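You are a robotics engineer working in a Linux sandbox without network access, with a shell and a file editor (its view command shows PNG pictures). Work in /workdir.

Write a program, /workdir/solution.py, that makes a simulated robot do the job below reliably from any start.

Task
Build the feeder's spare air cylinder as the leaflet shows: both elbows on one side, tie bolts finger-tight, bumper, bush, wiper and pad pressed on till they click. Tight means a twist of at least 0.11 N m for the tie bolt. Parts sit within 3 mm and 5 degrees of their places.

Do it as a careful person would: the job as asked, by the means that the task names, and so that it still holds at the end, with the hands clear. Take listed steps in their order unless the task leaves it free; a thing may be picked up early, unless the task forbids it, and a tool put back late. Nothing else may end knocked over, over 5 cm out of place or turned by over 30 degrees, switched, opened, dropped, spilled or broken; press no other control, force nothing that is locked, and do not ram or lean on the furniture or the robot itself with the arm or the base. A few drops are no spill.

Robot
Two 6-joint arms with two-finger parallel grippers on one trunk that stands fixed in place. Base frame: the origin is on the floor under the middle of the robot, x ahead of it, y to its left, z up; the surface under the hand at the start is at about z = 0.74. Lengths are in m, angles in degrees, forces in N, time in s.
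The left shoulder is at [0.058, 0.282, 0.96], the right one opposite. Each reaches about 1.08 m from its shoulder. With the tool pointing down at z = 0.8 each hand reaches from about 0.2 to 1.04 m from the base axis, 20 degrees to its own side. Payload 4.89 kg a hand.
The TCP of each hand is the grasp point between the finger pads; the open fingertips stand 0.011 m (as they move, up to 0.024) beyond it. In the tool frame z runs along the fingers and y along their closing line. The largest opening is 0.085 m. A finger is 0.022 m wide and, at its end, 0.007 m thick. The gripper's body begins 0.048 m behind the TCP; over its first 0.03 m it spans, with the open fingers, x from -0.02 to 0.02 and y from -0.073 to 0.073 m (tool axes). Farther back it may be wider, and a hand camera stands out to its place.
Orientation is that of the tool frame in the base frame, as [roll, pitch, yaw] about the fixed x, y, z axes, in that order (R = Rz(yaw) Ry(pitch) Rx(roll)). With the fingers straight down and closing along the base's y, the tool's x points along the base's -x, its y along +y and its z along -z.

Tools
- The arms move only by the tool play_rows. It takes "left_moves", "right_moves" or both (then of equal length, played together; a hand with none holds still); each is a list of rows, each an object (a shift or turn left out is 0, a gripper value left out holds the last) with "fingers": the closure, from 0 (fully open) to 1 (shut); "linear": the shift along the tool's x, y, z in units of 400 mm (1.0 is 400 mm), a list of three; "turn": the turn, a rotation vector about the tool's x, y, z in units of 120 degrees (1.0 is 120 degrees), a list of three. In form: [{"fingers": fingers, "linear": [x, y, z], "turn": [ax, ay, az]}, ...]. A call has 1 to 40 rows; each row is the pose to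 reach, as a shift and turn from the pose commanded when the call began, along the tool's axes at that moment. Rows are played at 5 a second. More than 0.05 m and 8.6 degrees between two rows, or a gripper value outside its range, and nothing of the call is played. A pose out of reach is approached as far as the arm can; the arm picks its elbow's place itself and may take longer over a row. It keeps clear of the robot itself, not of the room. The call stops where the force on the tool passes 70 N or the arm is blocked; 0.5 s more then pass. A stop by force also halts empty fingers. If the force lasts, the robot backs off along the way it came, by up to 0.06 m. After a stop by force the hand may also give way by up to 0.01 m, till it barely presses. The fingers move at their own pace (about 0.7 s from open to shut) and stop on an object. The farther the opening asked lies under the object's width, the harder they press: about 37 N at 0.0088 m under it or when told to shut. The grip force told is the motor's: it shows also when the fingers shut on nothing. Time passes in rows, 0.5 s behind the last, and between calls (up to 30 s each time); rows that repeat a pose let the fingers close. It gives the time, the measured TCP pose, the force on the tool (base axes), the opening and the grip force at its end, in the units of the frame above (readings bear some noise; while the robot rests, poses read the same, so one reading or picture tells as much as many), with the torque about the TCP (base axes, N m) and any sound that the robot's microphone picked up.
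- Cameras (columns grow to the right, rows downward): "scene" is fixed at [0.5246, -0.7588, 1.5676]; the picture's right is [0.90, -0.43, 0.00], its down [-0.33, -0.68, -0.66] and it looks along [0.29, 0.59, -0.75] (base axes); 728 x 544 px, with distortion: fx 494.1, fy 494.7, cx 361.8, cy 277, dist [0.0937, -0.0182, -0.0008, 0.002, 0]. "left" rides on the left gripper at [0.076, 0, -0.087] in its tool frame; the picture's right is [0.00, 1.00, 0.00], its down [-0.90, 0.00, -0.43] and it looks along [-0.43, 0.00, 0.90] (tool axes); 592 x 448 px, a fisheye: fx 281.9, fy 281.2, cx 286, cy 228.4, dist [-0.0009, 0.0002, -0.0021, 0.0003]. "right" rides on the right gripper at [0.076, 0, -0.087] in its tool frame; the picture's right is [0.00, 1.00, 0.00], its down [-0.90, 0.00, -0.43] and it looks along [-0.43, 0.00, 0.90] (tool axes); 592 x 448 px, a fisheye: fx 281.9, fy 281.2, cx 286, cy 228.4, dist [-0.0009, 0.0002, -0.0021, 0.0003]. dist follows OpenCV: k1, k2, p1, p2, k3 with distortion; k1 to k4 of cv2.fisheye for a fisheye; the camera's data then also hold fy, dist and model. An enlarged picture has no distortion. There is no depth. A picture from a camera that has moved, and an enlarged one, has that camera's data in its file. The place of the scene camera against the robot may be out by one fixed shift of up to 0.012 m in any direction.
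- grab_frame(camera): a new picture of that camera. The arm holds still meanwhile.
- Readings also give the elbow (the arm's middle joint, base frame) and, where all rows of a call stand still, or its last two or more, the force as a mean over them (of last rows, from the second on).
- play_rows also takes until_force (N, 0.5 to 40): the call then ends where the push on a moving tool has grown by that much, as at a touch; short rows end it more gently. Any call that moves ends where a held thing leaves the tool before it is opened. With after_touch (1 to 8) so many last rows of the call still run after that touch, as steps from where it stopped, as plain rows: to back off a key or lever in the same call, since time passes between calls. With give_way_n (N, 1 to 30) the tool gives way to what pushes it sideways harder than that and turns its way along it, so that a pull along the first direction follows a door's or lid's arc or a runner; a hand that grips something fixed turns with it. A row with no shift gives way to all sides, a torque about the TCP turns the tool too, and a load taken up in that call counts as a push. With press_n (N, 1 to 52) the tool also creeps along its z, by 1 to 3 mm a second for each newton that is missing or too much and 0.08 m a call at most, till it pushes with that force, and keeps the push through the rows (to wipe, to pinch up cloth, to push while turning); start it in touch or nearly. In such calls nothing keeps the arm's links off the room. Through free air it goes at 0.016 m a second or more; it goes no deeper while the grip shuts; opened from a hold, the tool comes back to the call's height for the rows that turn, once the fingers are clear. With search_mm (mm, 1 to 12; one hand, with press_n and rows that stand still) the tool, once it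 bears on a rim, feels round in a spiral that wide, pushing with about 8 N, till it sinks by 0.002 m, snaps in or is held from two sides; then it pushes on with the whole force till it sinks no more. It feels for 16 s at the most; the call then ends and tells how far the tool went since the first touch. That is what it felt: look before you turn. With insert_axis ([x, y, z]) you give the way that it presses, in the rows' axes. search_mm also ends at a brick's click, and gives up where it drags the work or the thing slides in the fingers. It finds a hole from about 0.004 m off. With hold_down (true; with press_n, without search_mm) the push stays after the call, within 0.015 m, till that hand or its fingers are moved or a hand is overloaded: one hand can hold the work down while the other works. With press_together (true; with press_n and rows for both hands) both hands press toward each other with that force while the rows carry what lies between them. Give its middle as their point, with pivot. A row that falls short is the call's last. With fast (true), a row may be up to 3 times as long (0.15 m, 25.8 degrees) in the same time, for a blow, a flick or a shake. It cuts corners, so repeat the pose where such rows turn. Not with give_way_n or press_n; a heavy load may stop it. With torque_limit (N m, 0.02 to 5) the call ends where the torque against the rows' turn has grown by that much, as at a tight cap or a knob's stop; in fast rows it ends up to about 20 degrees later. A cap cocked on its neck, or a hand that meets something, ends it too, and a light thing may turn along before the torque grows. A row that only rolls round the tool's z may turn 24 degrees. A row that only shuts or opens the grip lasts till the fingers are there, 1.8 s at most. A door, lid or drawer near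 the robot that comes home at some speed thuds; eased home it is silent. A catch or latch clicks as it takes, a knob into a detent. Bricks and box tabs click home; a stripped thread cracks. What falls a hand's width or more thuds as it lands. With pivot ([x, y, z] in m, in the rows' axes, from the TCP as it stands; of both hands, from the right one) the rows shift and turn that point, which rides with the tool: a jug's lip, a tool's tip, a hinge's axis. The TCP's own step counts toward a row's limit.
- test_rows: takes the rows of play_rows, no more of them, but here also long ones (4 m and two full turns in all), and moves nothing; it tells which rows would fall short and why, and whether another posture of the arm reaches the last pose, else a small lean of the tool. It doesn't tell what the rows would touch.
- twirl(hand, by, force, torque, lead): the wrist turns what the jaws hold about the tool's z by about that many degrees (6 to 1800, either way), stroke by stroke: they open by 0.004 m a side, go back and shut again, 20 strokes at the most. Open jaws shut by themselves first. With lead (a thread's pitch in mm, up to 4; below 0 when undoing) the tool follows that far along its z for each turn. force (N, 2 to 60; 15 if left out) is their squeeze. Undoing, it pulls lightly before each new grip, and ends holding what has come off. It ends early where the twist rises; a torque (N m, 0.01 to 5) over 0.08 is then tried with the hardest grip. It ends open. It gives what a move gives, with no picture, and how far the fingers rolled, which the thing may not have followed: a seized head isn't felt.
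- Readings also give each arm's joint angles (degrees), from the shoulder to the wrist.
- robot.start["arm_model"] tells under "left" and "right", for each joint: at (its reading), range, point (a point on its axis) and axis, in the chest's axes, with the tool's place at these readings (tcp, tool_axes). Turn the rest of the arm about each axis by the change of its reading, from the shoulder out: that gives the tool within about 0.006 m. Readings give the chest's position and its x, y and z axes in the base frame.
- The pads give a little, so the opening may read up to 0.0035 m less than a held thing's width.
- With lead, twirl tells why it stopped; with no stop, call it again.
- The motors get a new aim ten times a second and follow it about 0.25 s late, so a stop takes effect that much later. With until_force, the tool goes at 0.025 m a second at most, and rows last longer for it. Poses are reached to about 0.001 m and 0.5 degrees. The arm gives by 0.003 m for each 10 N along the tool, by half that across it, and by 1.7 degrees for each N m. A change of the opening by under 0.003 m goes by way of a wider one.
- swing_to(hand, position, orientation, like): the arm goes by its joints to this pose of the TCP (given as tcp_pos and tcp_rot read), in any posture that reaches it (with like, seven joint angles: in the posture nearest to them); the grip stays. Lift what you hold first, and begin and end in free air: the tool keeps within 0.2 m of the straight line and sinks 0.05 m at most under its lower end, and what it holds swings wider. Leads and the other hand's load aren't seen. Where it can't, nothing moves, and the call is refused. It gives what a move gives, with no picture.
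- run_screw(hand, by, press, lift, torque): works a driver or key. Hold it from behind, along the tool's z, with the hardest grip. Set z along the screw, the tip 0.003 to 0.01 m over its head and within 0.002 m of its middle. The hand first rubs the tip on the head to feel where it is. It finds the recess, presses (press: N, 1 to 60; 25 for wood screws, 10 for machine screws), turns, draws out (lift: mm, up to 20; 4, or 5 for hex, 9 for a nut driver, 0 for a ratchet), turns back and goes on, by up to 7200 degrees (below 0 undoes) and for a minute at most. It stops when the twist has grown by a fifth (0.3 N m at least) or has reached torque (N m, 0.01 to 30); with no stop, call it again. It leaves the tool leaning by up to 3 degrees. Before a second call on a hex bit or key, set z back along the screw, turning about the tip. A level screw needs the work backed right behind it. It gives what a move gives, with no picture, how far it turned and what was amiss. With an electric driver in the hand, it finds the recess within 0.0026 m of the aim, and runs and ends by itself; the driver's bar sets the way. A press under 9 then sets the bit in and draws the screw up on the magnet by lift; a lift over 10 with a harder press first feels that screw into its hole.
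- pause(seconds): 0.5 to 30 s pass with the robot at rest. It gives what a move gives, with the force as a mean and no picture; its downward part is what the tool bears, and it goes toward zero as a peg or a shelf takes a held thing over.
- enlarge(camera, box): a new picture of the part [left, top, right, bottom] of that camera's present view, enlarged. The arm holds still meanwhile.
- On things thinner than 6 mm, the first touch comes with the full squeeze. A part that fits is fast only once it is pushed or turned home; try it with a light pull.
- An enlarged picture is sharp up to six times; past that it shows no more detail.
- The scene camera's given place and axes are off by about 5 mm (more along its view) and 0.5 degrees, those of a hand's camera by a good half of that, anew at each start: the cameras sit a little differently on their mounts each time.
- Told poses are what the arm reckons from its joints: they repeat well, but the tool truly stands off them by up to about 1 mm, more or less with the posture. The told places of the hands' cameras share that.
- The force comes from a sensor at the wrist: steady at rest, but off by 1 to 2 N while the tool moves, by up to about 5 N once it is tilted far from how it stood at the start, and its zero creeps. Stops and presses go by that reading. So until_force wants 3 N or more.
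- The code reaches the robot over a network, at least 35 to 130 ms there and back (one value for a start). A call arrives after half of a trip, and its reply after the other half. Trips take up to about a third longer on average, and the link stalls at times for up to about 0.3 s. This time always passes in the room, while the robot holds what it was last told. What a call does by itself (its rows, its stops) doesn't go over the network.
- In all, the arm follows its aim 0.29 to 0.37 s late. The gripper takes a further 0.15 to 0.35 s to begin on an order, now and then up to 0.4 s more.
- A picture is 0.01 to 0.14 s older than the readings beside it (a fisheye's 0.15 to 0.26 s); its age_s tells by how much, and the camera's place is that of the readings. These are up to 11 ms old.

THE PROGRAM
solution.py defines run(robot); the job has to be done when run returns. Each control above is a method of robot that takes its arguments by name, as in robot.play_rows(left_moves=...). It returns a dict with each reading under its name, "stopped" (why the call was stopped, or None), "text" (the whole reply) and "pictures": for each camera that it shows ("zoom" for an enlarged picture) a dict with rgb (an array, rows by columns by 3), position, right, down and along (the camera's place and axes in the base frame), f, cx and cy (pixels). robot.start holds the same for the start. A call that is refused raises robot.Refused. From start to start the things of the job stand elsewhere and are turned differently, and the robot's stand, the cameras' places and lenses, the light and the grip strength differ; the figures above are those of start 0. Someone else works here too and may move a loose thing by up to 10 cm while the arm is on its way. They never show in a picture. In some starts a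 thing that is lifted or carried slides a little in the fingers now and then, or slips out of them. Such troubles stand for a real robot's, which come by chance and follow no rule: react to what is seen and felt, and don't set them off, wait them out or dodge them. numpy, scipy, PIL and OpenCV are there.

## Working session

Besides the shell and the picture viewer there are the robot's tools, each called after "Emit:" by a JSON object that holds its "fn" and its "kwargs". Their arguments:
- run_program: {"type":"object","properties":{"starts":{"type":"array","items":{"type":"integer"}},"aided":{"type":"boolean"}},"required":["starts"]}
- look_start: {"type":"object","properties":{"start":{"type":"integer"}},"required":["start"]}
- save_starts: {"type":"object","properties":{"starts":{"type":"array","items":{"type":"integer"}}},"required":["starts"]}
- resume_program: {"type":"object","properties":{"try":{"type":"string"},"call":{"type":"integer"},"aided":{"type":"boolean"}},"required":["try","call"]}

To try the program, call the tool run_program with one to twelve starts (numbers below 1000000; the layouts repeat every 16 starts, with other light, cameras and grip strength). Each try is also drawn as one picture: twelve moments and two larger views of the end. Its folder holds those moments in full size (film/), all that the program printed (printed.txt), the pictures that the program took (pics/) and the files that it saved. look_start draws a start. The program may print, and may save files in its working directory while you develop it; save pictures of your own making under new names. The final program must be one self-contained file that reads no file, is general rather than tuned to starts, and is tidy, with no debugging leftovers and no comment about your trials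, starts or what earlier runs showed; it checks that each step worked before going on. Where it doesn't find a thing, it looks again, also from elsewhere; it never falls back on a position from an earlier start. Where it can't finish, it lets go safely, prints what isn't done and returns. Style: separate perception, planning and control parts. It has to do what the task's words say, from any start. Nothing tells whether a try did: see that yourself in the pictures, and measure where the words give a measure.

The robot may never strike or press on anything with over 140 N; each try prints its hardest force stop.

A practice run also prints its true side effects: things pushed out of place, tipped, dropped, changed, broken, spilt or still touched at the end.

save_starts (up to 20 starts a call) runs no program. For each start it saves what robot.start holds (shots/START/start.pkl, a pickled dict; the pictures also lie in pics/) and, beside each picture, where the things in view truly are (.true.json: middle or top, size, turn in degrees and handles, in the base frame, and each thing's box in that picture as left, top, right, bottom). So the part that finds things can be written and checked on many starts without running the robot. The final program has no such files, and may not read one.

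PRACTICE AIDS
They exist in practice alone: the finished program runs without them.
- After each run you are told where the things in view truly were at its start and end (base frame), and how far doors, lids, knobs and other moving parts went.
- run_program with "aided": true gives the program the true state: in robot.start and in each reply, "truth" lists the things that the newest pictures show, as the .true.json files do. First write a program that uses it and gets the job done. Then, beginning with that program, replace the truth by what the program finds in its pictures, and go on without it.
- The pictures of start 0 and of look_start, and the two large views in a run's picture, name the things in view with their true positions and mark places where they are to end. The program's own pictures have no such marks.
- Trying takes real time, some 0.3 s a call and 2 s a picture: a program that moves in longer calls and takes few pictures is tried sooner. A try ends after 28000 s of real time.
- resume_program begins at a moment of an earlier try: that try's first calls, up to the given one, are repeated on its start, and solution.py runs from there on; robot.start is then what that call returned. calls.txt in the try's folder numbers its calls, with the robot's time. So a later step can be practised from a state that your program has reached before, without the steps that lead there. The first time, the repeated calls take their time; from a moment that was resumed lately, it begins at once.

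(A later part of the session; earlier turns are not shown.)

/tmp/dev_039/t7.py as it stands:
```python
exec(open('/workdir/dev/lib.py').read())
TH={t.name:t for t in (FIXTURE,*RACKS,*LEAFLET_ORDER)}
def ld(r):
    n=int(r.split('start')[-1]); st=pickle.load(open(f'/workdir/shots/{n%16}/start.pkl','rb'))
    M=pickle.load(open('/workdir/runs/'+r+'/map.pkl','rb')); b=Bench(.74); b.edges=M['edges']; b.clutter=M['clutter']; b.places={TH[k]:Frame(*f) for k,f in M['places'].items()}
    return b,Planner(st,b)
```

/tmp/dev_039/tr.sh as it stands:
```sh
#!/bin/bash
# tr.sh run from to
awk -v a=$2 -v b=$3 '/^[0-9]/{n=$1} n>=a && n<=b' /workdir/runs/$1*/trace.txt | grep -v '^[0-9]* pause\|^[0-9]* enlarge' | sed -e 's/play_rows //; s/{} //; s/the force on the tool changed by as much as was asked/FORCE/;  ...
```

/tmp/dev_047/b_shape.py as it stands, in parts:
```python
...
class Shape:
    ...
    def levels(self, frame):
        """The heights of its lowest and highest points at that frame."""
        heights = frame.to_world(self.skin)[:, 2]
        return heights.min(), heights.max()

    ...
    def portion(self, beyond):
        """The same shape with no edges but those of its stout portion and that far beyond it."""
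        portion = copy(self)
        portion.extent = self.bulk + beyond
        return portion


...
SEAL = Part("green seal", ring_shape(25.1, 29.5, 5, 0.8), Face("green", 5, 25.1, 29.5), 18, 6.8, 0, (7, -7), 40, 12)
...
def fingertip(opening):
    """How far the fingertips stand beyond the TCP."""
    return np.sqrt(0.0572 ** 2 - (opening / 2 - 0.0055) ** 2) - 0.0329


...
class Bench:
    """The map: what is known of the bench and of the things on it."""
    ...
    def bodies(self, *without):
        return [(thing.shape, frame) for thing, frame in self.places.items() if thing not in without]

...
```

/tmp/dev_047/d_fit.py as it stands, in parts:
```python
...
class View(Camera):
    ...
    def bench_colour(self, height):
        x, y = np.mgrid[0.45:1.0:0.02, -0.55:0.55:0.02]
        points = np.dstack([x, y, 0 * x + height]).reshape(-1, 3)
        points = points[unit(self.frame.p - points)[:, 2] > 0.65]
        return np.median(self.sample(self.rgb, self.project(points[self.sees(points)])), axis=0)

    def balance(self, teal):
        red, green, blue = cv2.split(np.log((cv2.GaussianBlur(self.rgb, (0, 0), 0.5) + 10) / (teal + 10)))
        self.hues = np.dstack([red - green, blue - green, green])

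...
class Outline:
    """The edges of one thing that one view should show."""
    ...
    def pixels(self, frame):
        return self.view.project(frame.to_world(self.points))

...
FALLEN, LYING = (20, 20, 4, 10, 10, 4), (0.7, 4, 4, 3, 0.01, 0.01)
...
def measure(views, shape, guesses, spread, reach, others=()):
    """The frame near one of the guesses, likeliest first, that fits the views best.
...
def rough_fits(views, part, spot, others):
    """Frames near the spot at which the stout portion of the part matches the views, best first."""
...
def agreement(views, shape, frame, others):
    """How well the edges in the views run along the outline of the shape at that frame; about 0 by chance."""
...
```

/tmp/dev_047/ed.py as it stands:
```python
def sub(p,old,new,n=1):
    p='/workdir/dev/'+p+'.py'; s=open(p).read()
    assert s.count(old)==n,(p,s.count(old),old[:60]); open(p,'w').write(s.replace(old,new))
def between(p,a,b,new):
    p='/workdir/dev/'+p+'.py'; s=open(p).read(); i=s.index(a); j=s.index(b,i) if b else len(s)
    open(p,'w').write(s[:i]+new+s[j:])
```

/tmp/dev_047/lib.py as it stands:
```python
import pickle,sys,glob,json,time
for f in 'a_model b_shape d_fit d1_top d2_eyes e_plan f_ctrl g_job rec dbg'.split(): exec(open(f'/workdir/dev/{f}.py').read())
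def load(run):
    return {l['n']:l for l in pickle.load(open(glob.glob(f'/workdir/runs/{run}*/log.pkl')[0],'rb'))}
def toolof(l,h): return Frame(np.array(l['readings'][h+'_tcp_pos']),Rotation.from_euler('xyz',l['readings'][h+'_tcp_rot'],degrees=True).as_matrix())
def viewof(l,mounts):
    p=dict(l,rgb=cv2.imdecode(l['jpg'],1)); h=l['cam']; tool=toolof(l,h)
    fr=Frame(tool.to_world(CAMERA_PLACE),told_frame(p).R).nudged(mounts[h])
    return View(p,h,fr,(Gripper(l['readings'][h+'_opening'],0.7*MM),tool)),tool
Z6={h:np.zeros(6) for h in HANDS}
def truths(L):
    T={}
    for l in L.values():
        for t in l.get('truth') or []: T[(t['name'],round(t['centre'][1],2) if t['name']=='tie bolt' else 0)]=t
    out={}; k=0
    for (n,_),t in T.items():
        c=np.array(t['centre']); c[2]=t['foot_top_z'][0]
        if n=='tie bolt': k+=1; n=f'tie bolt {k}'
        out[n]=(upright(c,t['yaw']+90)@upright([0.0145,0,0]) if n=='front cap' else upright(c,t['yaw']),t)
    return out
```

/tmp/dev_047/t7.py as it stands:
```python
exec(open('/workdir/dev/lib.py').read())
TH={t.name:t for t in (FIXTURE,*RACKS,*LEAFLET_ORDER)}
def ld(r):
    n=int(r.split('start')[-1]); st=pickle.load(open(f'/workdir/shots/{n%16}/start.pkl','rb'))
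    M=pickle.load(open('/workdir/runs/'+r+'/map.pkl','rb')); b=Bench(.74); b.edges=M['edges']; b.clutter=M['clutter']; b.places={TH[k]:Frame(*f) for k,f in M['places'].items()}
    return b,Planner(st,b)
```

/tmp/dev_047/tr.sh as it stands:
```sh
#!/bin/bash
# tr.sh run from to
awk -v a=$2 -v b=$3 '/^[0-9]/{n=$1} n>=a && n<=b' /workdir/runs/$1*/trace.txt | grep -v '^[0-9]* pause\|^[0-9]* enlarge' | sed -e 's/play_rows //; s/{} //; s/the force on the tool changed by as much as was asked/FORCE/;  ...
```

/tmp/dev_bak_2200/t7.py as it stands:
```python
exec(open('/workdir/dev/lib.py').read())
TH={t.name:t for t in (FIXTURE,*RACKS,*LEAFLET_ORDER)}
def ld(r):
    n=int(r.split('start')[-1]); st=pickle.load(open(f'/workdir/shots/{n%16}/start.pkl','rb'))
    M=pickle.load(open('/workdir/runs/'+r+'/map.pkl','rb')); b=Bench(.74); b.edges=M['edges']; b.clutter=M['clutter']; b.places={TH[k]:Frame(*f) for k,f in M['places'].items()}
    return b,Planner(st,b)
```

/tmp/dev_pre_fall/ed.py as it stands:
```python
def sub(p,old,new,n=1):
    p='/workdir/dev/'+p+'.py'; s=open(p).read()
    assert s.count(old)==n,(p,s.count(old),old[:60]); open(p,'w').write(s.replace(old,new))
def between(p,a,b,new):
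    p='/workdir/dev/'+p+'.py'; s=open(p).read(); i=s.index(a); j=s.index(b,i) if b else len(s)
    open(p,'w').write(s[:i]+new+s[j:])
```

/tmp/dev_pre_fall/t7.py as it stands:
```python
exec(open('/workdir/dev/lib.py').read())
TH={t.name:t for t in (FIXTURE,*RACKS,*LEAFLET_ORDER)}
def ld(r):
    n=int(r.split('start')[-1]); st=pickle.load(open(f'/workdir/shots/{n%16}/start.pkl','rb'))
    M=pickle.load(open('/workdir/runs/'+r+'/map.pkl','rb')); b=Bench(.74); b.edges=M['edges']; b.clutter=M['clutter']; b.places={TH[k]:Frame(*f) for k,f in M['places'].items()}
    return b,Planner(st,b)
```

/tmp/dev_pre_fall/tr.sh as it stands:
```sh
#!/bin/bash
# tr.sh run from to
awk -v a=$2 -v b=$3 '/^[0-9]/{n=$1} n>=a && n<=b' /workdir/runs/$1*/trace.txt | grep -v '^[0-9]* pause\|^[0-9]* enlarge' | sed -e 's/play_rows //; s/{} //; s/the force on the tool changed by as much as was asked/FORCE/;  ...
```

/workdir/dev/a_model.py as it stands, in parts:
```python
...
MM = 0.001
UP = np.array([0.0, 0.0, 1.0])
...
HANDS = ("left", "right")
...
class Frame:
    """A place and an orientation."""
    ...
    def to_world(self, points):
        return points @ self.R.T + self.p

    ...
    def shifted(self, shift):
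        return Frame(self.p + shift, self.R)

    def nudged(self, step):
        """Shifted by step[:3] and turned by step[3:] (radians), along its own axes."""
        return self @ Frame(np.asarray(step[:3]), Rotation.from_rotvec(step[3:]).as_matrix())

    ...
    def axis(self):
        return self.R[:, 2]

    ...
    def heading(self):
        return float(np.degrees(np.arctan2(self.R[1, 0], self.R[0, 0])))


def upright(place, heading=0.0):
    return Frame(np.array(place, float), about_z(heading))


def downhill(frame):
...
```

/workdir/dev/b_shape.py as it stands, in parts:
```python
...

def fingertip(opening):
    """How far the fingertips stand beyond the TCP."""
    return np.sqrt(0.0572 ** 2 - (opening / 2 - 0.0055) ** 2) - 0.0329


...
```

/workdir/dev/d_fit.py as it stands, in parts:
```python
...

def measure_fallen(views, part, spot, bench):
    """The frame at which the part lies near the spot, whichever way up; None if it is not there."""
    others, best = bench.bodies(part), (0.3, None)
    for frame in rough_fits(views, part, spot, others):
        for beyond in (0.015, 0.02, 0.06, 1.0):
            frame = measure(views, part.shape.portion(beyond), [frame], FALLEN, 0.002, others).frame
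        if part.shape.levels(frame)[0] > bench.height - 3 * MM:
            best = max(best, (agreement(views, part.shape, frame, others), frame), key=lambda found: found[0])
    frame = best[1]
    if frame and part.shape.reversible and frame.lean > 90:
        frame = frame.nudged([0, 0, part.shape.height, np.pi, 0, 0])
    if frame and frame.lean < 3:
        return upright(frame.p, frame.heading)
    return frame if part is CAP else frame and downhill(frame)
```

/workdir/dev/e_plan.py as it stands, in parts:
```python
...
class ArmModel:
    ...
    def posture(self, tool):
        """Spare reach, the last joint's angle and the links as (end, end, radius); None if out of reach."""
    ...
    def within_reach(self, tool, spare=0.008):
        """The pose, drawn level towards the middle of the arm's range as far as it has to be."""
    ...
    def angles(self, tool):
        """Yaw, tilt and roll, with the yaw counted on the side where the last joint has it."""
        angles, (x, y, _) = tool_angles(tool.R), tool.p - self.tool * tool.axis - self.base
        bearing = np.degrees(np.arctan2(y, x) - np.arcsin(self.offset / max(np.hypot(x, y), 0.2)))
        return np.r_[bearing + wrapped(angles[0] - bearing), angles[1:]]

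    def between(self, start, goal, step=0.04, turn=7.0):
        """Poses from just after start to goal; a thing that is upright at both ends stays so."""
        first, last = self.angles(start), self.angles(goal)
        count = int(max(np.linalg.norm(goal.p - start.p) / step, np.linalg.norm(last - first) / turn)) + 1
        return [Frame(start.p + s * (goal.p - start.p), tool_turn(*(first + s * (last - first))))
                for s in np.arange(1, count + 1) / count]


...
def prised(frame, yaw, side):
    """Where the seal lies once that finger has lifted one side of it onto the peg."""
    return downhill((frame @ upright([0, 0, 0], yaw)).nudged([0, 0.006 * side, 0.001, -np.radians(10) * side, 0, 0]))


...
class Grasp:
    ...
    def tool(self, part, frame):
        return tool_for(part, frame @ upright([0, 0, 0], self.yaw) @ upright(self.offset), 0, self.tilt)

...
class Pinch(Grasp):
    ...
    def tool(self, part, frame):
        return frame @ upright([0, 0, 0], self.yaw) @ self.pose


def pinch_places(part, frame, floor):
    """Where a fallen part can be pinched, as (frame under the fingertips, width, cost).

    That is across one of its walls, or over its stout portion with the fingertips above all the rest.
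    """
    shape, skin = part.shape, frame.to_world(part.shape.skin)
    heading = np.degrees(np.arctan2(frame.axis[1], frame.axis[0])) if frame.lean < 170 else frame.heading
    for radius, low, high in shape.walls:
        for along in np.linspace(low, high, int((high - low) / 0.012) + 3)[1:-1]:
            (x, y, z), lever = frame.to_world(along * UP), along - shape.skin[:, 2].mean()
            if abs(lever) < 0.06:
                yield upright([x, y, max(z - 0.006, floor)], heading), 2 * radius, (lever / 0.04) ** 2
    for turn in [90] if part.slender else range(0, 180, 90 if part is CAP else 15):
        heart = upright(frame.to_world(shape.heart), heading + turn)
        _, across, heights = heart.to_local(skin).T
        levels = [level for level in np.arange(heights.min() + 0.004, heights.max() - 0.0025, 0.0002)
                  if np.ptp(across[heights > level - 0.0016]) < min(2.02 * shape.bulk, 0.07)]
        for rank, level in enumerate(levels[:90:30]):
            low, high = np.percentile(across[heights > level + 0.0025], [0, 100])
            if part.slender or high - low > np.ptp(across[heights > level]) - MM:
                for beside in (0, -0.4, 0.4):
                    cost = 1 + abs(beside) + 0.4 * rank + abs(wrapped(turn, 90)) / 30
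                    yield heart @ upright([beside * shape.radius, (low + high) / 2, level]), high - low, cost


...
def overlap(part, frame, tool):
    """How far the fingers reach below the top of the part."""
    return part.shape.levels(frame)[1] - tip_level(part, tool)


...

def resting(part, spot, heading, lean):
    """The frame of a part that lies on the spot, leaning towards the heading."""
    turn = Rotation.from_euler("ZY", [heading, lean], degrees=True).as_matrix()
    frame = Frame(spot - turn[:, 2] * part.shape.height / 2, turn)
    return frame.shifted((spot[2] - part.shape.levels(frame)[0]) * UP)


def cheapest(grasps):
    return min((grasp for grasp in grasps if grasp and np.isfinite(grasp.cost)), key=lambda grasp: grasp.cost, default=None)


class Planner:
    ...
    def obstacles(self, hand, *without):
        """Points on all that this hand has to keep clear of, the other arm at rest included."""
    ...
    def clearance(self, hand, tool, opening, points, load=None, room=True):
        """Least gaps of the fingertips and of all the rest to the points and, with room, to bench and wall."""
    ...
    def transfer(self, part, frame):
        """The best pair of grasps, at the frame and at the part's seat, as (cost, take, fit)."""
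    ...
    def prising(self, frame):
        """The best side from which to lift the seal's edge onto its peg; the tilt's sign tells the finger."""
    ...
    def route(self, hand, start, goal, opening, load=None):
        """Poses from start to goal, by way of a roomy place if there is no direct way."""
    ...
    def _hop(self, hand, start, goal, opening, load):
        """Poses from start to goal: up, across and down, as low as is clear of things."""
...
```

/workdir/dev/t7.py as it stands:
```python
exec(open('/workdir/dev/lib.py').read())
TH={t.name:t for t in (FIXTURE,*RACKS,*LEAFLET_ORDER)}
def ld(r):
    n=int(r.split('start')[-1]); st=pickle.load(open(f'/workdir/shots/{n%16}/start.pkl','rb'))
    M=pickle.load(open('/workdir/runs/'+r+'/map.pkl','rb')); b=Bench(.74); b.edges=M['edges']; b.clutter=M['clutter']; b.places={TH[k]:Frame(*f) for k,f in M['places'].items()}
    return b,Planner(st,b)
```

```bash
cd /workdir; dev/tr.sh 047_start120 62 80 200 | grep -v "^[0-9]* {'camera" ; grep -l "examine" dev/f[0-9]*.py; cat dev/fl.py | head -40
```

```text
63 grab_frame {'camera': 'left'} taken
64 l n=1 t=147.0 [0.6371, 0.38, 1.0904] [-179.9, -0.1, -179.9] F[0.2, -0.4, -0.4] T[0.05, 0.06, 0.02] o=0.03 g=0.1 
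65 l n=20 t=151.9 [0.6241, 0.4016, 0.8153] [-140.0, -0.1, -120.2] F[0.9, 0.6, -0.5] T[-0.15, 0.1, -0.05] o=0.03 g=0.0 
## [67]  seen green seal l [ 60.  -0. -40.] d=[ 2.36 -0.21  0.02] r=[-0.  0.  0.] 0.83
68 l n=1 t=154.1 [0.6268, 0.4021, 0.8054] [-140.0, -0.2, -120.2] F[0.9, 0.4, -0.3] T[-0.12, 0.12, -0.03] o=0.03 g=0.0 
69 {'uf': 4.5} l n=6 t=155.9 [0.6267, 0.4024, 0.7828] [-140.0, -0.1, -119.7] F[1.2, 0.2, 0.3] T[-0.08, 0.19, -0.02] o=0.03 g=0.1 
70 l n=12 t=159.0 [0.6335, 0.398, 0.8107] [-140.0, -0.1, -119.7] F[0.9, 0.5, -1.2] T[-0.18, 0.04, -0.05] o=0.03 g=0.1 
71 l n=1 t=160.5 [0.6335, 0.3979, 0.8106] [-140.1, 0.4, -119.7] F[1.0, 0.0, -0.9] T[-0.11, 0.05, -0.01] o=0.0179 g=0.0 
## [71] PRINT Trying again: there is no clear way for the hand.
72 l n=20 t=165.9 [0.6449, 0.3789, 1.0903] [179.6, 0.0, 180.0] F[0.4, -0.3, -0.5] T[0.03, 0.07, 0.02] o=0.0179 g=0.1 
74 grab_frame {'camera': 'left'} taken
75 l n=1 t=168.4 [0.6448, 0.3789, 1.0903] [179.6, 0.1, 180.0] F[0.8, 0.0, -0.4] T[-0.02, 0.13, 0.01] o=0.0179 g=0.1 
76 l n=27 t=174.5 [0.6437, 0.3919, 0.821] [-177.0, 0.0, 59.9] F[0.4, 0.2, 0.0] T[-0.04, 0.08, 0.02] o=0.0179 g=0.1 
## [78]  seen green seal l [-120.   -0.   -3.] d=[ 1.29 -0.71  0.1 ] r=[ 3.35 -0.   -0.07] 0.99
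79 l n=3 t=177.4 [0.652, 0.3952, 0.8011] [-176.5, -0.1, 41.4] F[-0.5, -0.2, 0.3] T[0.02, -0.07, 0.01] o=0.0179 g=0.0 
80 l n=1 t=178.2 [0.6498, 0.3969, 0.7926] [-176.4, -0.1, 41.5] F[0.1, -0.1, 0.4] T[-0.02, 0.01, 0.0] o=0.0179 g=0.0 
exec(open('/workdir/dev/t9.py').read())
RUNS=sorted(r.split('/')[-1] for r in glob.glob('/workdir/runs/040_*'))
def cases(run):
    L=load(run); out=[]
    for n,l in L.items():
        c=l.get('ctx')
        if c and c['kind']=='examine':
            if not out or out[-1][1]['centre']!=c['true']['centre']: out.append((TH[c['part']],c['true'],[]))
            out[-1][2].append(n)
    ctx.t.clear()
    return L,out
def tops(L,mounts):
    ns=[n for n in L if L[n].get('model')=='fisheye']
    out=[]
    for sel in (ns[:6],ns[-6:]):
        V=[viewof(L[n],mounts)[0] for n in sel]
        teal={h:np.median([viewof(L[n],mounts)[0].bench_colour(.74) for n in ns[:6] if L[n]['cam']==h],axis=0) for h in HANDS}
        for v in V: v.balance(teal[v.hand])
        out.append(TopView(V,.74))
    return out
def surveys(run,L,n):
    c=L[n]['ctx']; a,b=tops(L,c['mounts']); M=pickle.load(open(f'/workdir/runs/{run}/map.pkl','rb'))
    B=ctx(L,n)[1]; B.edges=M['edges']
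    return Survey(a.views,B),Survey(b.views,B)
def short(part): return part.name.split()[-1 if 'bolt' not in part.name else 1]
```

```bash
cd /workdir; cat > /tmp/v.py <<'EOF'
exec(open('/workdir/dev/t7.py').read())
b,P=ld('047_start120'); L=load('047_start120')
c=L[67]['ctx']; b.places={TH[k]:Frame(*f) for k,f in c['places'].items()}
way=P.prising(b.places[SEAL]); print(way)
f=b.places[SEAL].nudged([.00236,-.00021,0,0,0,0]); b.places[SEAL]=prised(f,way.yaw,np.sign(way.tilt))
_,take,fit=P.transfer(SEAL,b.places[SEAL]); print(take)
pl=take.tool(SEAL,b.places[SEAL]); goal=pl.shifted((overlap(SEAL,b.places[SEAL],pl)+.028)*UP)
start=Frame(np.array([0.6335, 0.3979, 0.8106]),Rotation.from_euler('xyz',[-140.1, 0.4, -119.7],degrees=True).as_matrix())
A=P.arms['left']; print(A.angles(start),A.angles(goal),goal.p,A.posture(goal) and A.posture(goal)[:2])
g=A.within_reach(goal,.004); print(g and g.p, P.route('left',start,g,.018) is not None)
pts=P.obstacles('left')
for lv in (.83,.9,1,1.1,1.2):
    o=[p.shifted((lv-p.p[2])*UP) for p in (start,g)]
    print(lv,[np.round(min(P.clearance('left',p,.018,pts))*1000) for p in [o[0]]+A.between(*o)], b.wall)
EOF
python3 /tmp/v.py
```

```text
Grasp(hand='left', yaw=np.int64(60), tilt=-7, opening=0.03, cost=np.float64(0.11256338810409822), offset=(0.0, 0.0, 0.0))
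Grasp(hand='left', yaw=np.int64(-90), tilt=7, opening=0.018, cost=np.float64(0.3736125444609364), offset=(0.0, 0.0, 0.0))
[ 60.3   0.4 -39.9] [-119.984   -0.      -3.   ] [0.644 0.392 0.821] (np.float64(0.3249744953003813), np.float64(129.66327352316128))
[0.644 0.392 0.821] True
0.83 [np.float64(26.0), np.float64(17.0), np.float64(9.0), np.float64(2.0), np.float64(-4.0), np.float64(-8.0), np.float64(-11.0), np.float64(-13.0), np.float64(-13.0), np.float64(-11.0), np.float64(-8.0), np.float64(-4.0), np.float64(2.0), np.float64(8.0), np.float64(16.0), np.float64(23.0), np.float64(32.0), np.float64(33.0), np.float64(34.0), np.float64(34.0), np.float64(34.0), np.float64(35.0), np.float64(35.0), np.float64(36.0), np.float64(36.0), np.float64(37.0), np.float64(37.0), np.float64(38.0)] 0.6480000000000001
0.9 [np.float64(26.0), np.float64(17.0), np.float64(9.0), np.float64(2.0), np.float64(-4.0), np.float64(-8.0), np.float64(-11.0), np.float64(-13.0), np.float64(-13.0), np.float64(-11.0), np.float64(-8.0), np.float64(-4.0), np.float64(2.0), np.float64(8.0), np.float64(16.0), np.float64(23.0), np.float64(32.0), np.float64(40.0), np.float64(47.0), np.float64(55.0), np.float64(62.0), np.float64(68.0), np.float64(73.0), np.float64(77.0), np.float64(80.0), np.float64(82.0), np.float64(82.0), np.float64(82.0)] 0.6480000000000001
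1 [np.float64(26.0), np.float64(17.0), np.float64(9.0), np.float64(2.0), np.float64(-4.0), np.float64(-8.0), np.float64(-11.0), np.float64(-13.0), np.float64(-13.0), np.float64(-11.0), np.float64(-8.0), np.float64(-4.0), np.float64(2.0), np.float64(8.0), np.float64(16.0), np.float64(23.0), np.float64(32.0), np.float64(40.0), np.float64(47.0), np.float64(55.0), np.float64(62.0), np.float64(68.0), np.float64(73.0), np.float64(77.0), np.float64(80.0), np.float64(82.0), np.float64(82.0), np.float64(82.0)] 0.6480000000000001
1.1 [np.float64(26.0), np.float64(17.0), np.float64(9.0), np.float64(2.0), np.float64(-4.0), np.float64(-8.0), np.float64(-11.0), np.float64(-13.0), np.float64(-13.0), np.float64(-11.0), np.float64(-8.0), np.float64(-4.0), np.float64(2.0), np.float64(8.0), np.float64(16.0), np.float64(23.0), np.float64(32.0), np.float64(40.0), np.float64(47.0), np.float64(55.0), np.float64(62.0), np.float64(68.0), np.float64(73.0), np.float64(77.0), np.float64(80.0), np.float64(82.0), np.float64(82.0), np.float64(82.0)] 0.6480000000000001
1.2 [np.float64(26.0), np.float64(17.0), np.float64(9.0), np.float64(2.0), np.float64(-4.0), np.float64(-8.0), np.float64(-11.0), np.float64(-13.0), np.float64(-13.0), np.float64(-11.0), np.float64(-8.0), np.float64(-4.0), np.float64(2.0), np.float64(8.0), np.float64(16.0), np.float64(23.0), np.float64(32.0), np.float64(40.0), np.float64(47.0), np.float64(55.0), np.float64(62.0), np.float64(68.0), np.float64(73.0), np.float64(77.0), np.float64(80.0), np.float64(82.0), np.float64(82.0), np.float64(82.0)] 0.6480000000000001
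```

```bash
cd /workdir; cat > /tmp/e.py <<'EOF'
exec(open('/workdir/dev/ed.py').read())
between('e_plan','        path = self._hop(hand, start, goal, opening, load)\n','    def _hop(','''        roomy = np.array([0.6, 0.7 * self.arms[hand].base[1], self.bench.height + 0.4])
        for turns in ([], [goal.R], [start.R, goal.R]):
            stops = [start, *(Frame(roomy, turn) for turn in turns), goal]
            hops = [self._hop(hand, a, b, opening, load) for a, b in zip(stops, stops[1:])]
            if None not in hops:
                return sum(hops, [])
        return None

''')
EOF
python3 /tmp/e.py
cat > dev/f14.py <<'EOF'
# replay examine calls: f14.py pattern name
exec(open('/workdir/dev/t7.py').read())
def exams(pattern,name):
    for r in sorted(glob.glob(f'/workdir/runs/{pattern}')):
        L=load(r.split('/')[-1]); G={}
        first=[l for l in L.values() if l.get('model')=='fisheye'][:6]
        for n,l in L.items():
            c=l.get('ctx')
            if c and c['kind']=='examine' and name in c['part'] and 'spot' in c:
                key=next((k for k in G if n-G[k][-1]<=3 and len(G[k])<6 and (L[k]['ctx']['spot']==c['spot']).all()),n); G.setdefault(key,[]).append(n)
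        for k,ns in G.items():
            c=L[k]['ctx']; part=TH[c['part']]; b=Bench(.74); b.places={TH[a]:Frame(*f) for a,f in c['places'].items() if a!=part.name}
            T=[t for n in ns for t in L[n].get('truth') or [] if t['name'] in part.name and t['tilt']>10 and np.linalg.norm(np.array(t['centre'])-c['spot'])<.1]
            if not T: continue
            teal={h:np.median([viewof(l,c['mounts'])[0].bench_colour(.74) for l in first if l['cam']==h],axis=0) for h in HANDS}
            V=[viewof(L[n],c['mounts'])[0] for n in ns]
            for v in V: v.balance(teal[v.hand])
            yield r[-11:],k,part,b,c['spot'],V,T[0]
if __name__=='__main__':
    for r,k,part,b,spot,V,T in exams(sys.argv[1],sys.argv[2]):
        others=b.bodies(part); out=[]
        for frame in rough_fits(V,part,spot,others):
            s=f'{frame.lean:.0f}'
            for beyond in (0.015,0.02,0.06,1.0):
                frame=measure(V,part.shape.portion(beyond),[frame],FALLEN,0.002,others).frame; s+=f'>{frame.lean:.0f}'
            out.append(f"{s}:{agreement(V,part.shape,frame,others):.2f}/{np.linalg.norm(frame.to_world(part.shape.height/2*UP)-T['centre'])*1000:.0f}")
        print(r,k,len(V),*out,flush=True)
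EOF
export OMP_NUM_THREADS=1; python3 dev/f14.py '04[1-9]_start??' bolt; sed -n 133,262p dev/d_fit.py
```

```text
< truncated: earlier output is in /tmp/bash_jobs.1000/794bb340d6a4/stdout >
>85:0.33/6
041_start21 390 6 90>88>88>88>88:0.53/1 75>79>88>88>88:0.53/1 105>97>92>88>88:0.53/1 105>101>95>91>90:0.47/4 60>60>63>66>70:0.25/26 90>83>81>79>82:0.39/8
041_start21 428 6 90>88>88>88>88:0.52/1 75>86>88>88>88:0.52/1 105>103>98>95>92:0.35/5 105>102>95>93>91:0.43/5 60>65>66>70>76:0.33/18 120>121>121>118>118:0.20/31
041_start21 466 6 90>88>88>88>88:0.52/1 75>88>88>88>88:0.52/1 105>97>93>91>88:0.52/1 105>102>95>93>91:0.43/5 60>63>67>71>75:0.31/18 90>86>81>80>82:0.35/10
041_start22 460 5 135>137>138>135>136:0.18/87 135>134>134>131>131:0.20/55 120>122>124>119>118:0.20/92 150>148>144>141>141:0.22/85 120>119>117>119>122:0.19/54 90>88>88>89>90:0.21/94
041_start22 750 5 135>133>130>128>127:0.20/98 135>126>125>121>121:0.19/72 120>116>113>111>110:0.17/73 120>123>121>119>117:0.18/89 150>151>152>144>144:0.16/78 120>119>118>116>114:0.20/50
041_start23 428 6 90>88>88>88>88:0.52/1 105>96>88>88>88:0.52/1 90>92>92>92>92:0.28/144 90>89>88>88>89:0.30/5 75>75>78>82>87:0.51/3 60>63>64>72>76:0.36/19
041_start24 635 6 90>89>90>90>90:0.10/134 75>75>75>77>80:0.13/28 90>88>88>86>85:0.07/117 90>94>92>93>94:0.13/12 105>106>105>103>100:0.04/117 120>119>119>119>119:0.15/22
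041_start24 654 6 135>139>139>137>137:0.11/71 60>63>63>69>70:0.13/27 120>122>123>123>122:0.13/51 150>151>151>151>151:0.10/84 150>146>144>144>143:0.09/78 120>120>119>118>119:0.11/49
041_start24 698 6 135>136>131>130>129:0.12/61 60>64>66>68>71:0.14/25 120>120>120>119>119:0.16/49 150>150>151>151>152:0.12/85 90>78>78>78>77:0.53/1 120>117>114>113>113:0.13/42
049_start16 116 6 90>88>88>88>88:0.52/0 105>88>88>88>88:0.52/0 75>88>88>88>88:0.52/0 120>117>113>110>101:0.32/18 60>70>79>85>86:0.53/2 90>92>92>92>91:0.26/144
049_start16 141 1 120>122>124>125>127:0.02/74 135>135>135>135>135:0.01/81 135>136>136>136>136:-0.00/87 45>44>46>46>46:0.00/129 60>58>57>56>56:0.08/143 105>105>105>105>106:0.02/76
049_start16 150 6 90>88>88>88>88:0.51/1 75>88>88>88>88:0.51/1 105>88>88>88>88:0.51/1 120>112>106>99>94:0.43/8 60>66>74>78>82:0.45/8 105>92>92>92>92:0.26/145
049_start16 175 1 90>91>91>89>88:0.45/2 90>94>97>96>95:0.23/145 120>119>118>117>116:0.17/66 75>76>77>78>78:0.17/143 90>88>89>89>89:0.22/144 135>134>132>132>130:0.28/62
049_start16 184 6 90>88>88>86>86:0.49/3 75>88>88>86>86:0.49/3 105>88>88>86>86:0.49/3 120>109>92>88>86:0.49/2 135>129>119>115>107:0.33/25 105>92>92>92>91:0.25/145
049_start16 202 6 90>88>87>85>86:0.48/2 75>83>87>85>86:0.48/2 105>93>88>87>86:0.48/2 120>115>104>94>91:0.48/5 90>92>92>91>91:0.25/145 135>129>124>121>116:0.31/38
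049_start18 221 6 90>88>88>88>88:0.60/1 105>88>88>88>88:0.60/1 75>88>88>88>88:0.60/1 120>120>118>117>116:0.30/38 135>132>129>126>118:0.30/41 105>92>92>92>92:0.29/144
049_start18 246 1 60>60>60>60>60:0.00/154 120>120>120>120>120:0.00/71 135>135>135>135>135:0.04/119 135>130>129>128>128:0.07/58 45>49>51>51>51:0.05/134 60>60>60>60>60:0.00/146
049_start18 255 6 90>88>88>88>88:0.53/1 75>88>88>88>88:0.53/1 105>89>88>88>88:0.53/1 120>116>111>109>106:0.22/27 60>71>88>88>88:0.53/1 120>112>106>101>97:0.31/10
049_start18 281 1 90>90>89>89>87:0.48/1 90>90>91>91>92:0.21/144 60>64>67>68>73:0.40/23 135>135>135>136>137:0.16/129 75>72>72>81>81:0.36/13 60>65>67>69>69:0.14/140
049_start18 326 6 90>88>88>88>88:0.52/1 105>89>88>88>88:0.52/1 75>88>88>88>88:0.52/1 90>91>92>92>92:0.31/4 105>93>92>92>92:0.31/144 90>92>92>92>92:0.31/144
049_start18 352 1 0>0>0>0>0:0.00/95 15>15>15>15>16:0.12/83 15>15>15>15>15:0.01/89 15>15>15>15>15:0.02/101 15>15>15>15>15:0.00/105 15>15>15>15>20:0.25/100
049_start18 361 6 90>88>86>87>89:0.39/7 75>71>70>74>77:0.32/22 105>103>97>96>96:0.39/3 135>129>123>122>122:0.22/34 60>68>69>73>75:0.32/22 120>121>122>121>121:0.22/34
049_start18 399 6 90>91>96>92>91:0.44/5 75>74>75>79>80:0.38/15 105>105>104>99>96:0.40/4 135>134>131>130>132:0.22/41 60>64>68>73>75:0.34/21 120>117>116>115>114:0.29/24
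049_start18 435 6 120>120>120>116>117:0.15/31 150>150>147>148>150:0.10/88 135>134>134>133>136:0.17/47 150>146>142>144>151:0.08/100 75>78>81>82>81:0.28/16 90>86>85>88>88:0.24/15
Still running in the background as job /tmp/bash_jobs.1000/794bb340d6a4 (pid 13209).
```

```bash
cd /workdir; sleep 20; cat /tmp/bash_jobs.1000/794bb340d6a4/stdout | grep "^04" | head -8 | cut -c1-200; sed -n 195,262p dev/d_fit.py; grep -n "^FALLEN\|^LYING\|^ANYHOW" dev/*.py; cat > /tmp/v.py <<'EOF'
__name__='x'
exec(open('/workdir/dev/f14.py').read())
rows=[]
for r,k,part,b,spot,V,T in exams('049_start1[68]','bolt'):
    if k not in (184,361): continue
    f=rough_fits(V,part,spot,b.bodies(part))[0]
    for beyond in (0.015,0.02,0.06,1.0): f=measure(V,part.shape.portion(beyond),[f],FALLEN,0.002,b.bodies(part)).frame
    print(k,f.lean,part.shape.levels(f),f.to_world(part.shape.heart))
    ims=[]
    for v in V:
        im=np.ascontiguousarray(np.clip(v.tones,0,255).astype(np.uint8)) if not hasattr(v,'rgb') else np.ascontiguousarray(v.rgb[...,::-1])
        for q in Outline(v,part.shape,f).pixels(f)[::2]: cv2.circle(im,(int(q[0]),int(q[1])),1,(0,0,255),-1)
        ims.append(cv2.resize(im,(330,330),interpolation=cv2.INTER_AREA))
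    rows.append(np.hstack(ims))
cv2.imwrite('pics/m.png',np.vstack(rows))
EOF
rm -f pics/m.png; OMP_NUM_THREADS=1 python3 /tmp/v.py
```

```text
041_start16 481 6 120>108>107>107>108:0.52/1 105>107>107>107>108:0.53/1 90>107>107>107>108:0.52/1 105>107>107>107>108:0.52/1 135>125>108>107>108:0.53/1 75>72>72>72>72:0.25/145
041_start16 513 6 90>88>88>88>88:0.56/1 75>88>88>88>88:0.56/1 105>89>88>88>88:0.56/1 90>91>92>91>91:0.27/145 90>88>88>88>88:0.56/1 105>92>92>91>91:0.27/145
041_start16 582 6 90>88>88>88>88:0.55/1 75>88>88>88>88:0.55/1 105>89>88>88>88:0.56/1 90>91>91>91>91:0.28/144 90>88>88>88>88:0.56/1 105>92>91>91>91:0.28/144
041_start18 474 6 105>94>89>88>88:0.57/2 90>88>88>88>88:0.57/2 75>88>88>88>88:0.57/2 75>72>71>75>77:0.40/15 90>86>88>88>88:0.42/5 120>108>105>102>99:0.34/8
041_start18 518 6 90>88>88>88>88:0.56/1 105>88>88>88>88:0.56/1 75>86>88>88>88:0.56/1 90>89>89>90>89:0.46/3 75>82>88>87>87:0.50/3 120>112>111>107>102:0.30/11
041_start18 550 6 90>88>88>88>88:0.54/1 75>88>88>88>88:0.54/1 105>88>88>88>88:0.54/1 105>104>103>101>99:0.24/13 90>90>91>88>89:0.31/7 120>112>105>100>95:0.38/10
041_start21 352 6 90>88>88>88>88:0.53/1 75>88>88>88>88:0.53/1 105>98>92>88>88:0.53/1 105>98>88>88>88:0.53/1 60>62>65>68>73:0.27/22 90>84>83>84>85:0.33/6
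041_start21 390 6 90>88>88>88>88:0.53/1 75>79>88>88>88:0.53/1 105>97>92>88>88:0.53/1 105>101>95>91>90:0.47/4 60>60>63>66>70:0.25/26 90>83>81>79>82:0.39/8


def fit_edges(views, shape, frames_of, spread, reach, others=(), start=None):
    """Finds the values for which frames_of(values), one frame a view, lays the shape on the edges.

    spread tells how far from 0 each value may lie, and reach how far to search in the pictures.
    Gives the values, then the shares of the contours and of the level rims that end on an edge.
    """
    spread = np.array(spread, float)
    values = np.zeros(len(spread)) if start is None else np.array(start, float)
    outlines = []
    for turn, window in enumerate(np.array([1.0, 1.0, 0.8, 0.6, 0.5, 0.4, 0.3, 0.3, 0.25]) * MM):
        frames = frames_of(values)
        if turn in (0, 1, 4):
            outlines = [Outline(view, shape, frame, others) for view, frame in zip(views, frames)]
        used = [k for k, outline in enumerate(outlines) if outline.contour.sum() >= 12]
        if not used:
            return values, 0.0, 0.0
        found, widths = [], []
        for k in used:
            width = max(2.0, window * outlines[k].scale)
            shift = outlines[k].best_shift(frames[k], reach) if turn == 0 and reach else 0.0
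            found.append(outlines[k].matches(frames[k], 1.5 * width, shift))
            widths.append(np.full(len(outlines[k]), width))
        targets, normals, strength = (np.concatenate(part) for part in zip(*found))
        widths = np.concatenate(widths)
        contour = np.concatenate([outlines[k].contour for k in used])
        trust = strength * np.where(contour, 1.0, 0.25)

        def misfit(trial):
            placed = frames_of(trial)
            return ((np.vstack([outlines[k].pixels(placed[k]) for k in used]) - targets) * normals).sum(1) / widths

        error = misfit(values)
        slopes = np.array([(misfit(values + 0.01 * step) - error) / 0.01 for step in np.diag(spread)]).T
        change = np.zeros(len(spread))
        for round_ in range(5):
            left = error + slopes @ change
            weight = trust / (1 + (left / 0.4) ** 2) if round_ or turn else trust
            change = np.linalg.solve(slopes.T @ (slopes * weight[:, None]) + np.eye(len(spread)),
                                     -slopes.T @ (weight * error) - values / spread)
        values = values + change * spread
    hits = (np.abs(error + slopes @ change) < 0.8) & (strength > 0.2)
    rim = np.concatenate([outlines[k].tangents[:, 2] == 0 for k in used])
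    return values, float(hits[contour].mean()), float(hits[rim].sum() / max(rim.sum(), 1))


# How far a thing may be from a guess: mm along its own axes, then degrees about them.
STANDING, LEANING, ANYHOW = (4, 4, 0.01, 0.01, 0.01, 4), (4, 4, 0.01, 3, 3, 0.01), (4, 4, 4, 6, 6, 4)
UPRIGHT, GRIPPED, SEATED = (4, 4, 0.7, 0.01, 0.01, 4), (2, 2, 1, 3, 3, 0.01), (0.5, 0.5, 3, 1, 1, 1)
FALLEN, LYING = (20, 20, 4, 10, 10, 4), (0.7, 4, 4, 3, 0.01, 0.01)
SURE = 0.68      # more support than the edges of other things give by chance


@dataclass
class Sighting:
    """Where a thing was seen, with the shares of its contours (support) and rims (detail) that were found."""
    frame: Frame
    support: float
    detail: float = 0.0

    @property
    def score(self):
        return (self.support + self.detail) / 2

    def unless_beaten(self, other):
        return other if other.score > self.score + 0.06 else self

dev/b_shape.py:210:LYING_SHANK = Face("grey", 5, sides=(144, 6))
dev/d_fit.py:245:FALLEN, LYING = (20, 20, 4, 10, 10, 4), (0.7, 4, 4, 3, 0.01, 0.01)
184 85.81483208232117 (np.float64(0.7330666664609855), np.float64(0.7556787352349437)) [ 0.61  -0.247  0.747]
361 88.80441706019751 (np.float64(0.7339205074898427), np.float64(0.7492466734600929)) [0.552 0.417 0.742][ WARN:0@27.165] global loadsave.cpp:1063 imwrite_ Unsupported depth image for selected encoder is fallbacked to CV_8U.
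```

View /workdir/pics/m.png

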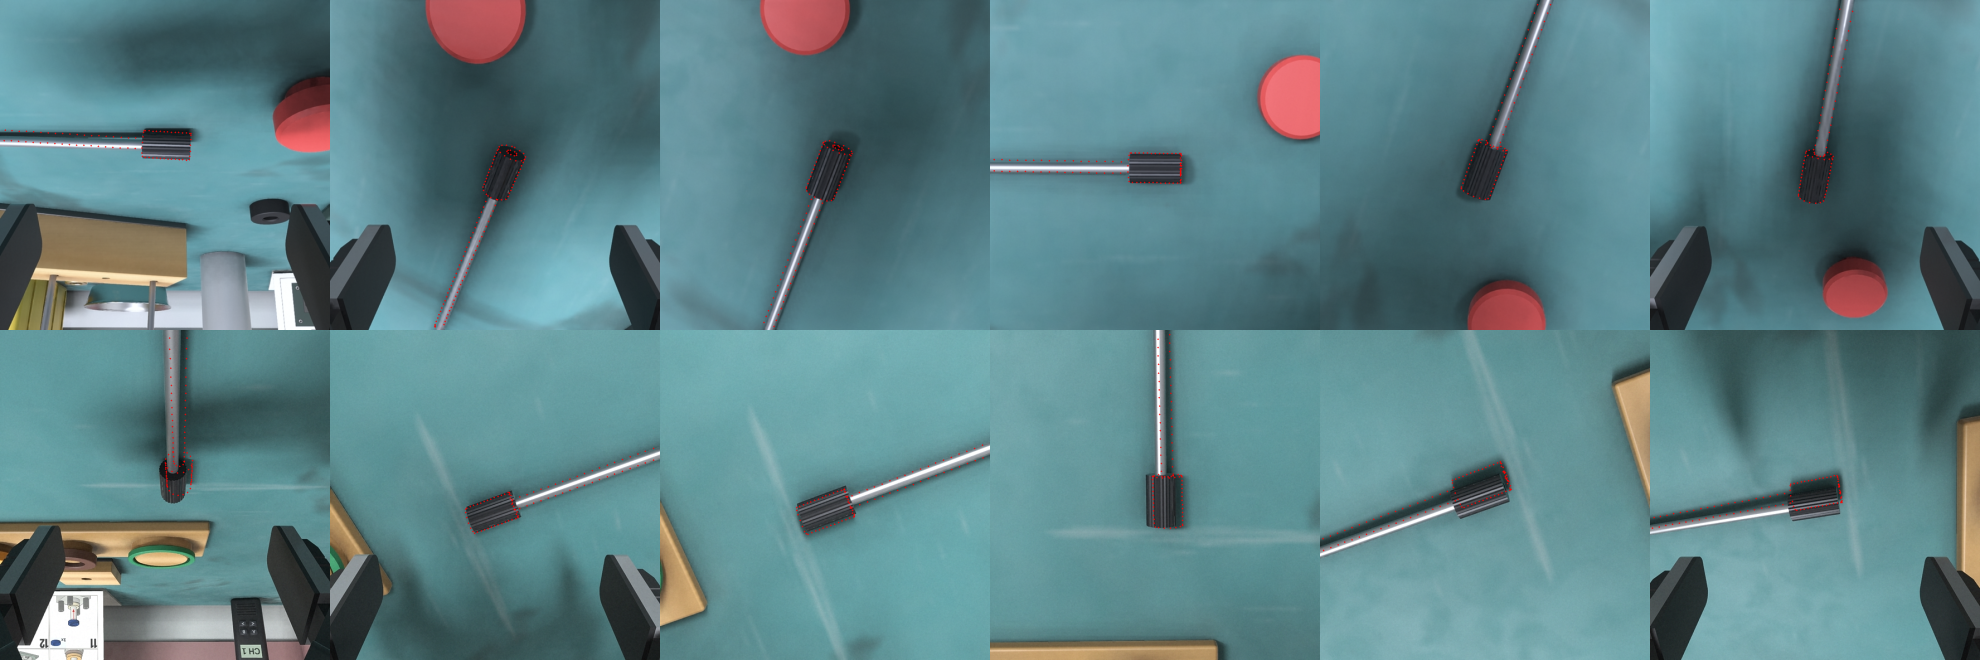

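```bash
cd /workdir; cat > /tmp/e.py <<'EOF'
exec(open('/workdir/dev/ed.py').read())
s=open('/workdir/dev/e_plan.py').read(); a=s.index('def resting('); b=s.index('def cheapest('); rest=s[a:b]
between('e_plan','def resting(','def cheapest(','')
sub('b_shape','def fingertip(opening):',rest+'def fingertip(opening):')
sub('a_model','''        return float(np.degrees(np.arctan2(self.R[1, 0], self.R[0, 0])))
''','''        return float(np.degrees(np.arctan2(self.R[1, 0], self.R[0, 0])))

    @property
    def pointing(self):
        """The heading towards which it leans."""
        return float(np.degrees(np.arctan2(self.axis[1], self.axis[0])))
''')
sub('e_plan','np.degrees(np.arctan2(frame.axis[1], frame.axis[0])) if frame.lean < 170','frame.pointing if frame.lean < 170')
between('d_fit','def measure_fallen(','    if frame and part.shape.reversible','''def settled(part, frame, floor):
    """Frames in which the part lies on the bench, at and just beside the place where that frame has it."""
    lying = min((resting(part, floor * UP, frame.pointing, lean) for lean in np.arange(80, 100, 0.25)),
                key=lambda lying: lying.to_world(part.shape.height / 2 * UP)[2])
    lying = lying.shifted((frame.to_world(part.shape.heart) - lying.to_world(part.shape.heart)) * [1, 1, 0])
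    return [lying.shifted(beside * MM * lying.R[:, 1]) for beside in range(-6, 7, 2)]


def measure_fallen(views, part, spot, bench):
    """The frame at which the part lies near the spot, whichever way up; None if it is not there."""
    def rated(frame):
        return agreement(views, part.shape, frame, others), frame

    def best_of(fits):
        return max(fits, key=lambda fit: fit[0])[1]

    others, fits = bench.bodies(part), []
    for frame in rough_fits(views, part, spot, others):
        for beyond in (0.015, 0.02, 0.06, 1.0):
            frame = measure(views, part.shape.portion(beyond), [frame], FALLEN, 0.002, others).frame
        fits.append(rated(frame))
    for frame in settled(part, best_of(fits), bench.height) if part.slender else ():
        fits.append(rated(measure(views, part.shape, [frame], LYING, 0, others).frame))
    frame = best_of([(0.3, None)] + [fit for fit in fits if part.shape.levels(fit[1])[0] > bench.height - 3 * MM])
''')
EOF
python3 /tmp/e.py; cat > dev/f15.py <<'EOF'
__name__='x'
exec(open('/workdir/dev/f14.py').read())
for r,k,part,b,spot,V,T in exams(sys.argv[1],sys.argv[2]):
    if len(V)<3: continue
    f=measure_fallen(V,part,spot,b)
    print(r,k,f and f"{f.lean:.0f} {agreement(V,part.shape,f,b.bodies(part)):.2f} err {np.linalg.norm(f.to_world(part.shape.height/2*UP)-T['centre'])*1000:.0f}",T['tilt'],flush=True)
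EOF
export OMP_NUM_THREADS=1; (python3 dev/f15.py '041_start??' bolt > /tmp/a.txt 2>&1 &); python3 dev/f15.py '049_start1[68]' bolt; python3 dev/f15.py '048_start17' rod; sleep 60; cat /tmp/a.txt
```

```text
049_start16 116 88 0.52 err 1 88
049_start16 150 88 0.52 err 1 88
049_start16 184 88 0.50 err 1 88
049_start16 202 88 0.50 err 1 88
049_start18 221 88 0.60 err 1 88
049_start18 255 88 0.53 err 1 88
049_start18 326 88 0.52 err 1 88
049_start18 361 88 0.51 err 1 88
049_start18 399 88 0.52 err 1 88
049_start18 435 None 88
049_start18 453 88 0.51 err 1 88
048_start17 77 96 0.51 err 1 96
048_start17 113 96 0.52 err 1 96
048_start17 149 96 0.53 err 1 96
048_start17 186 96 0.50 err 2 96
041_start16 481 108 0.52 err 1 108
041_start16 513 88 0.56 err 1 88
041_start16 582 88 0.55 err 1 88
041_start18 474 88 0.57 err 2 88
041_start18 518 88 0.56 err 1 88
041_start18 550 88 0.54 err 1 88
041_start21 352 88 0.53 err 1 88
041_start21 390 88 0.53 err 1 88
041_start21 428 88 0.52 err 1 88
041_start21 466 88 0.52 err 1 88
041_start22 460 None 88
041_start22 750 None 88
041_start23 428 88 0.52 err 1 88
041_start24 635 None 78
041_start24 654 None 78
041_start24 698 77 0.53 err 1 78
```

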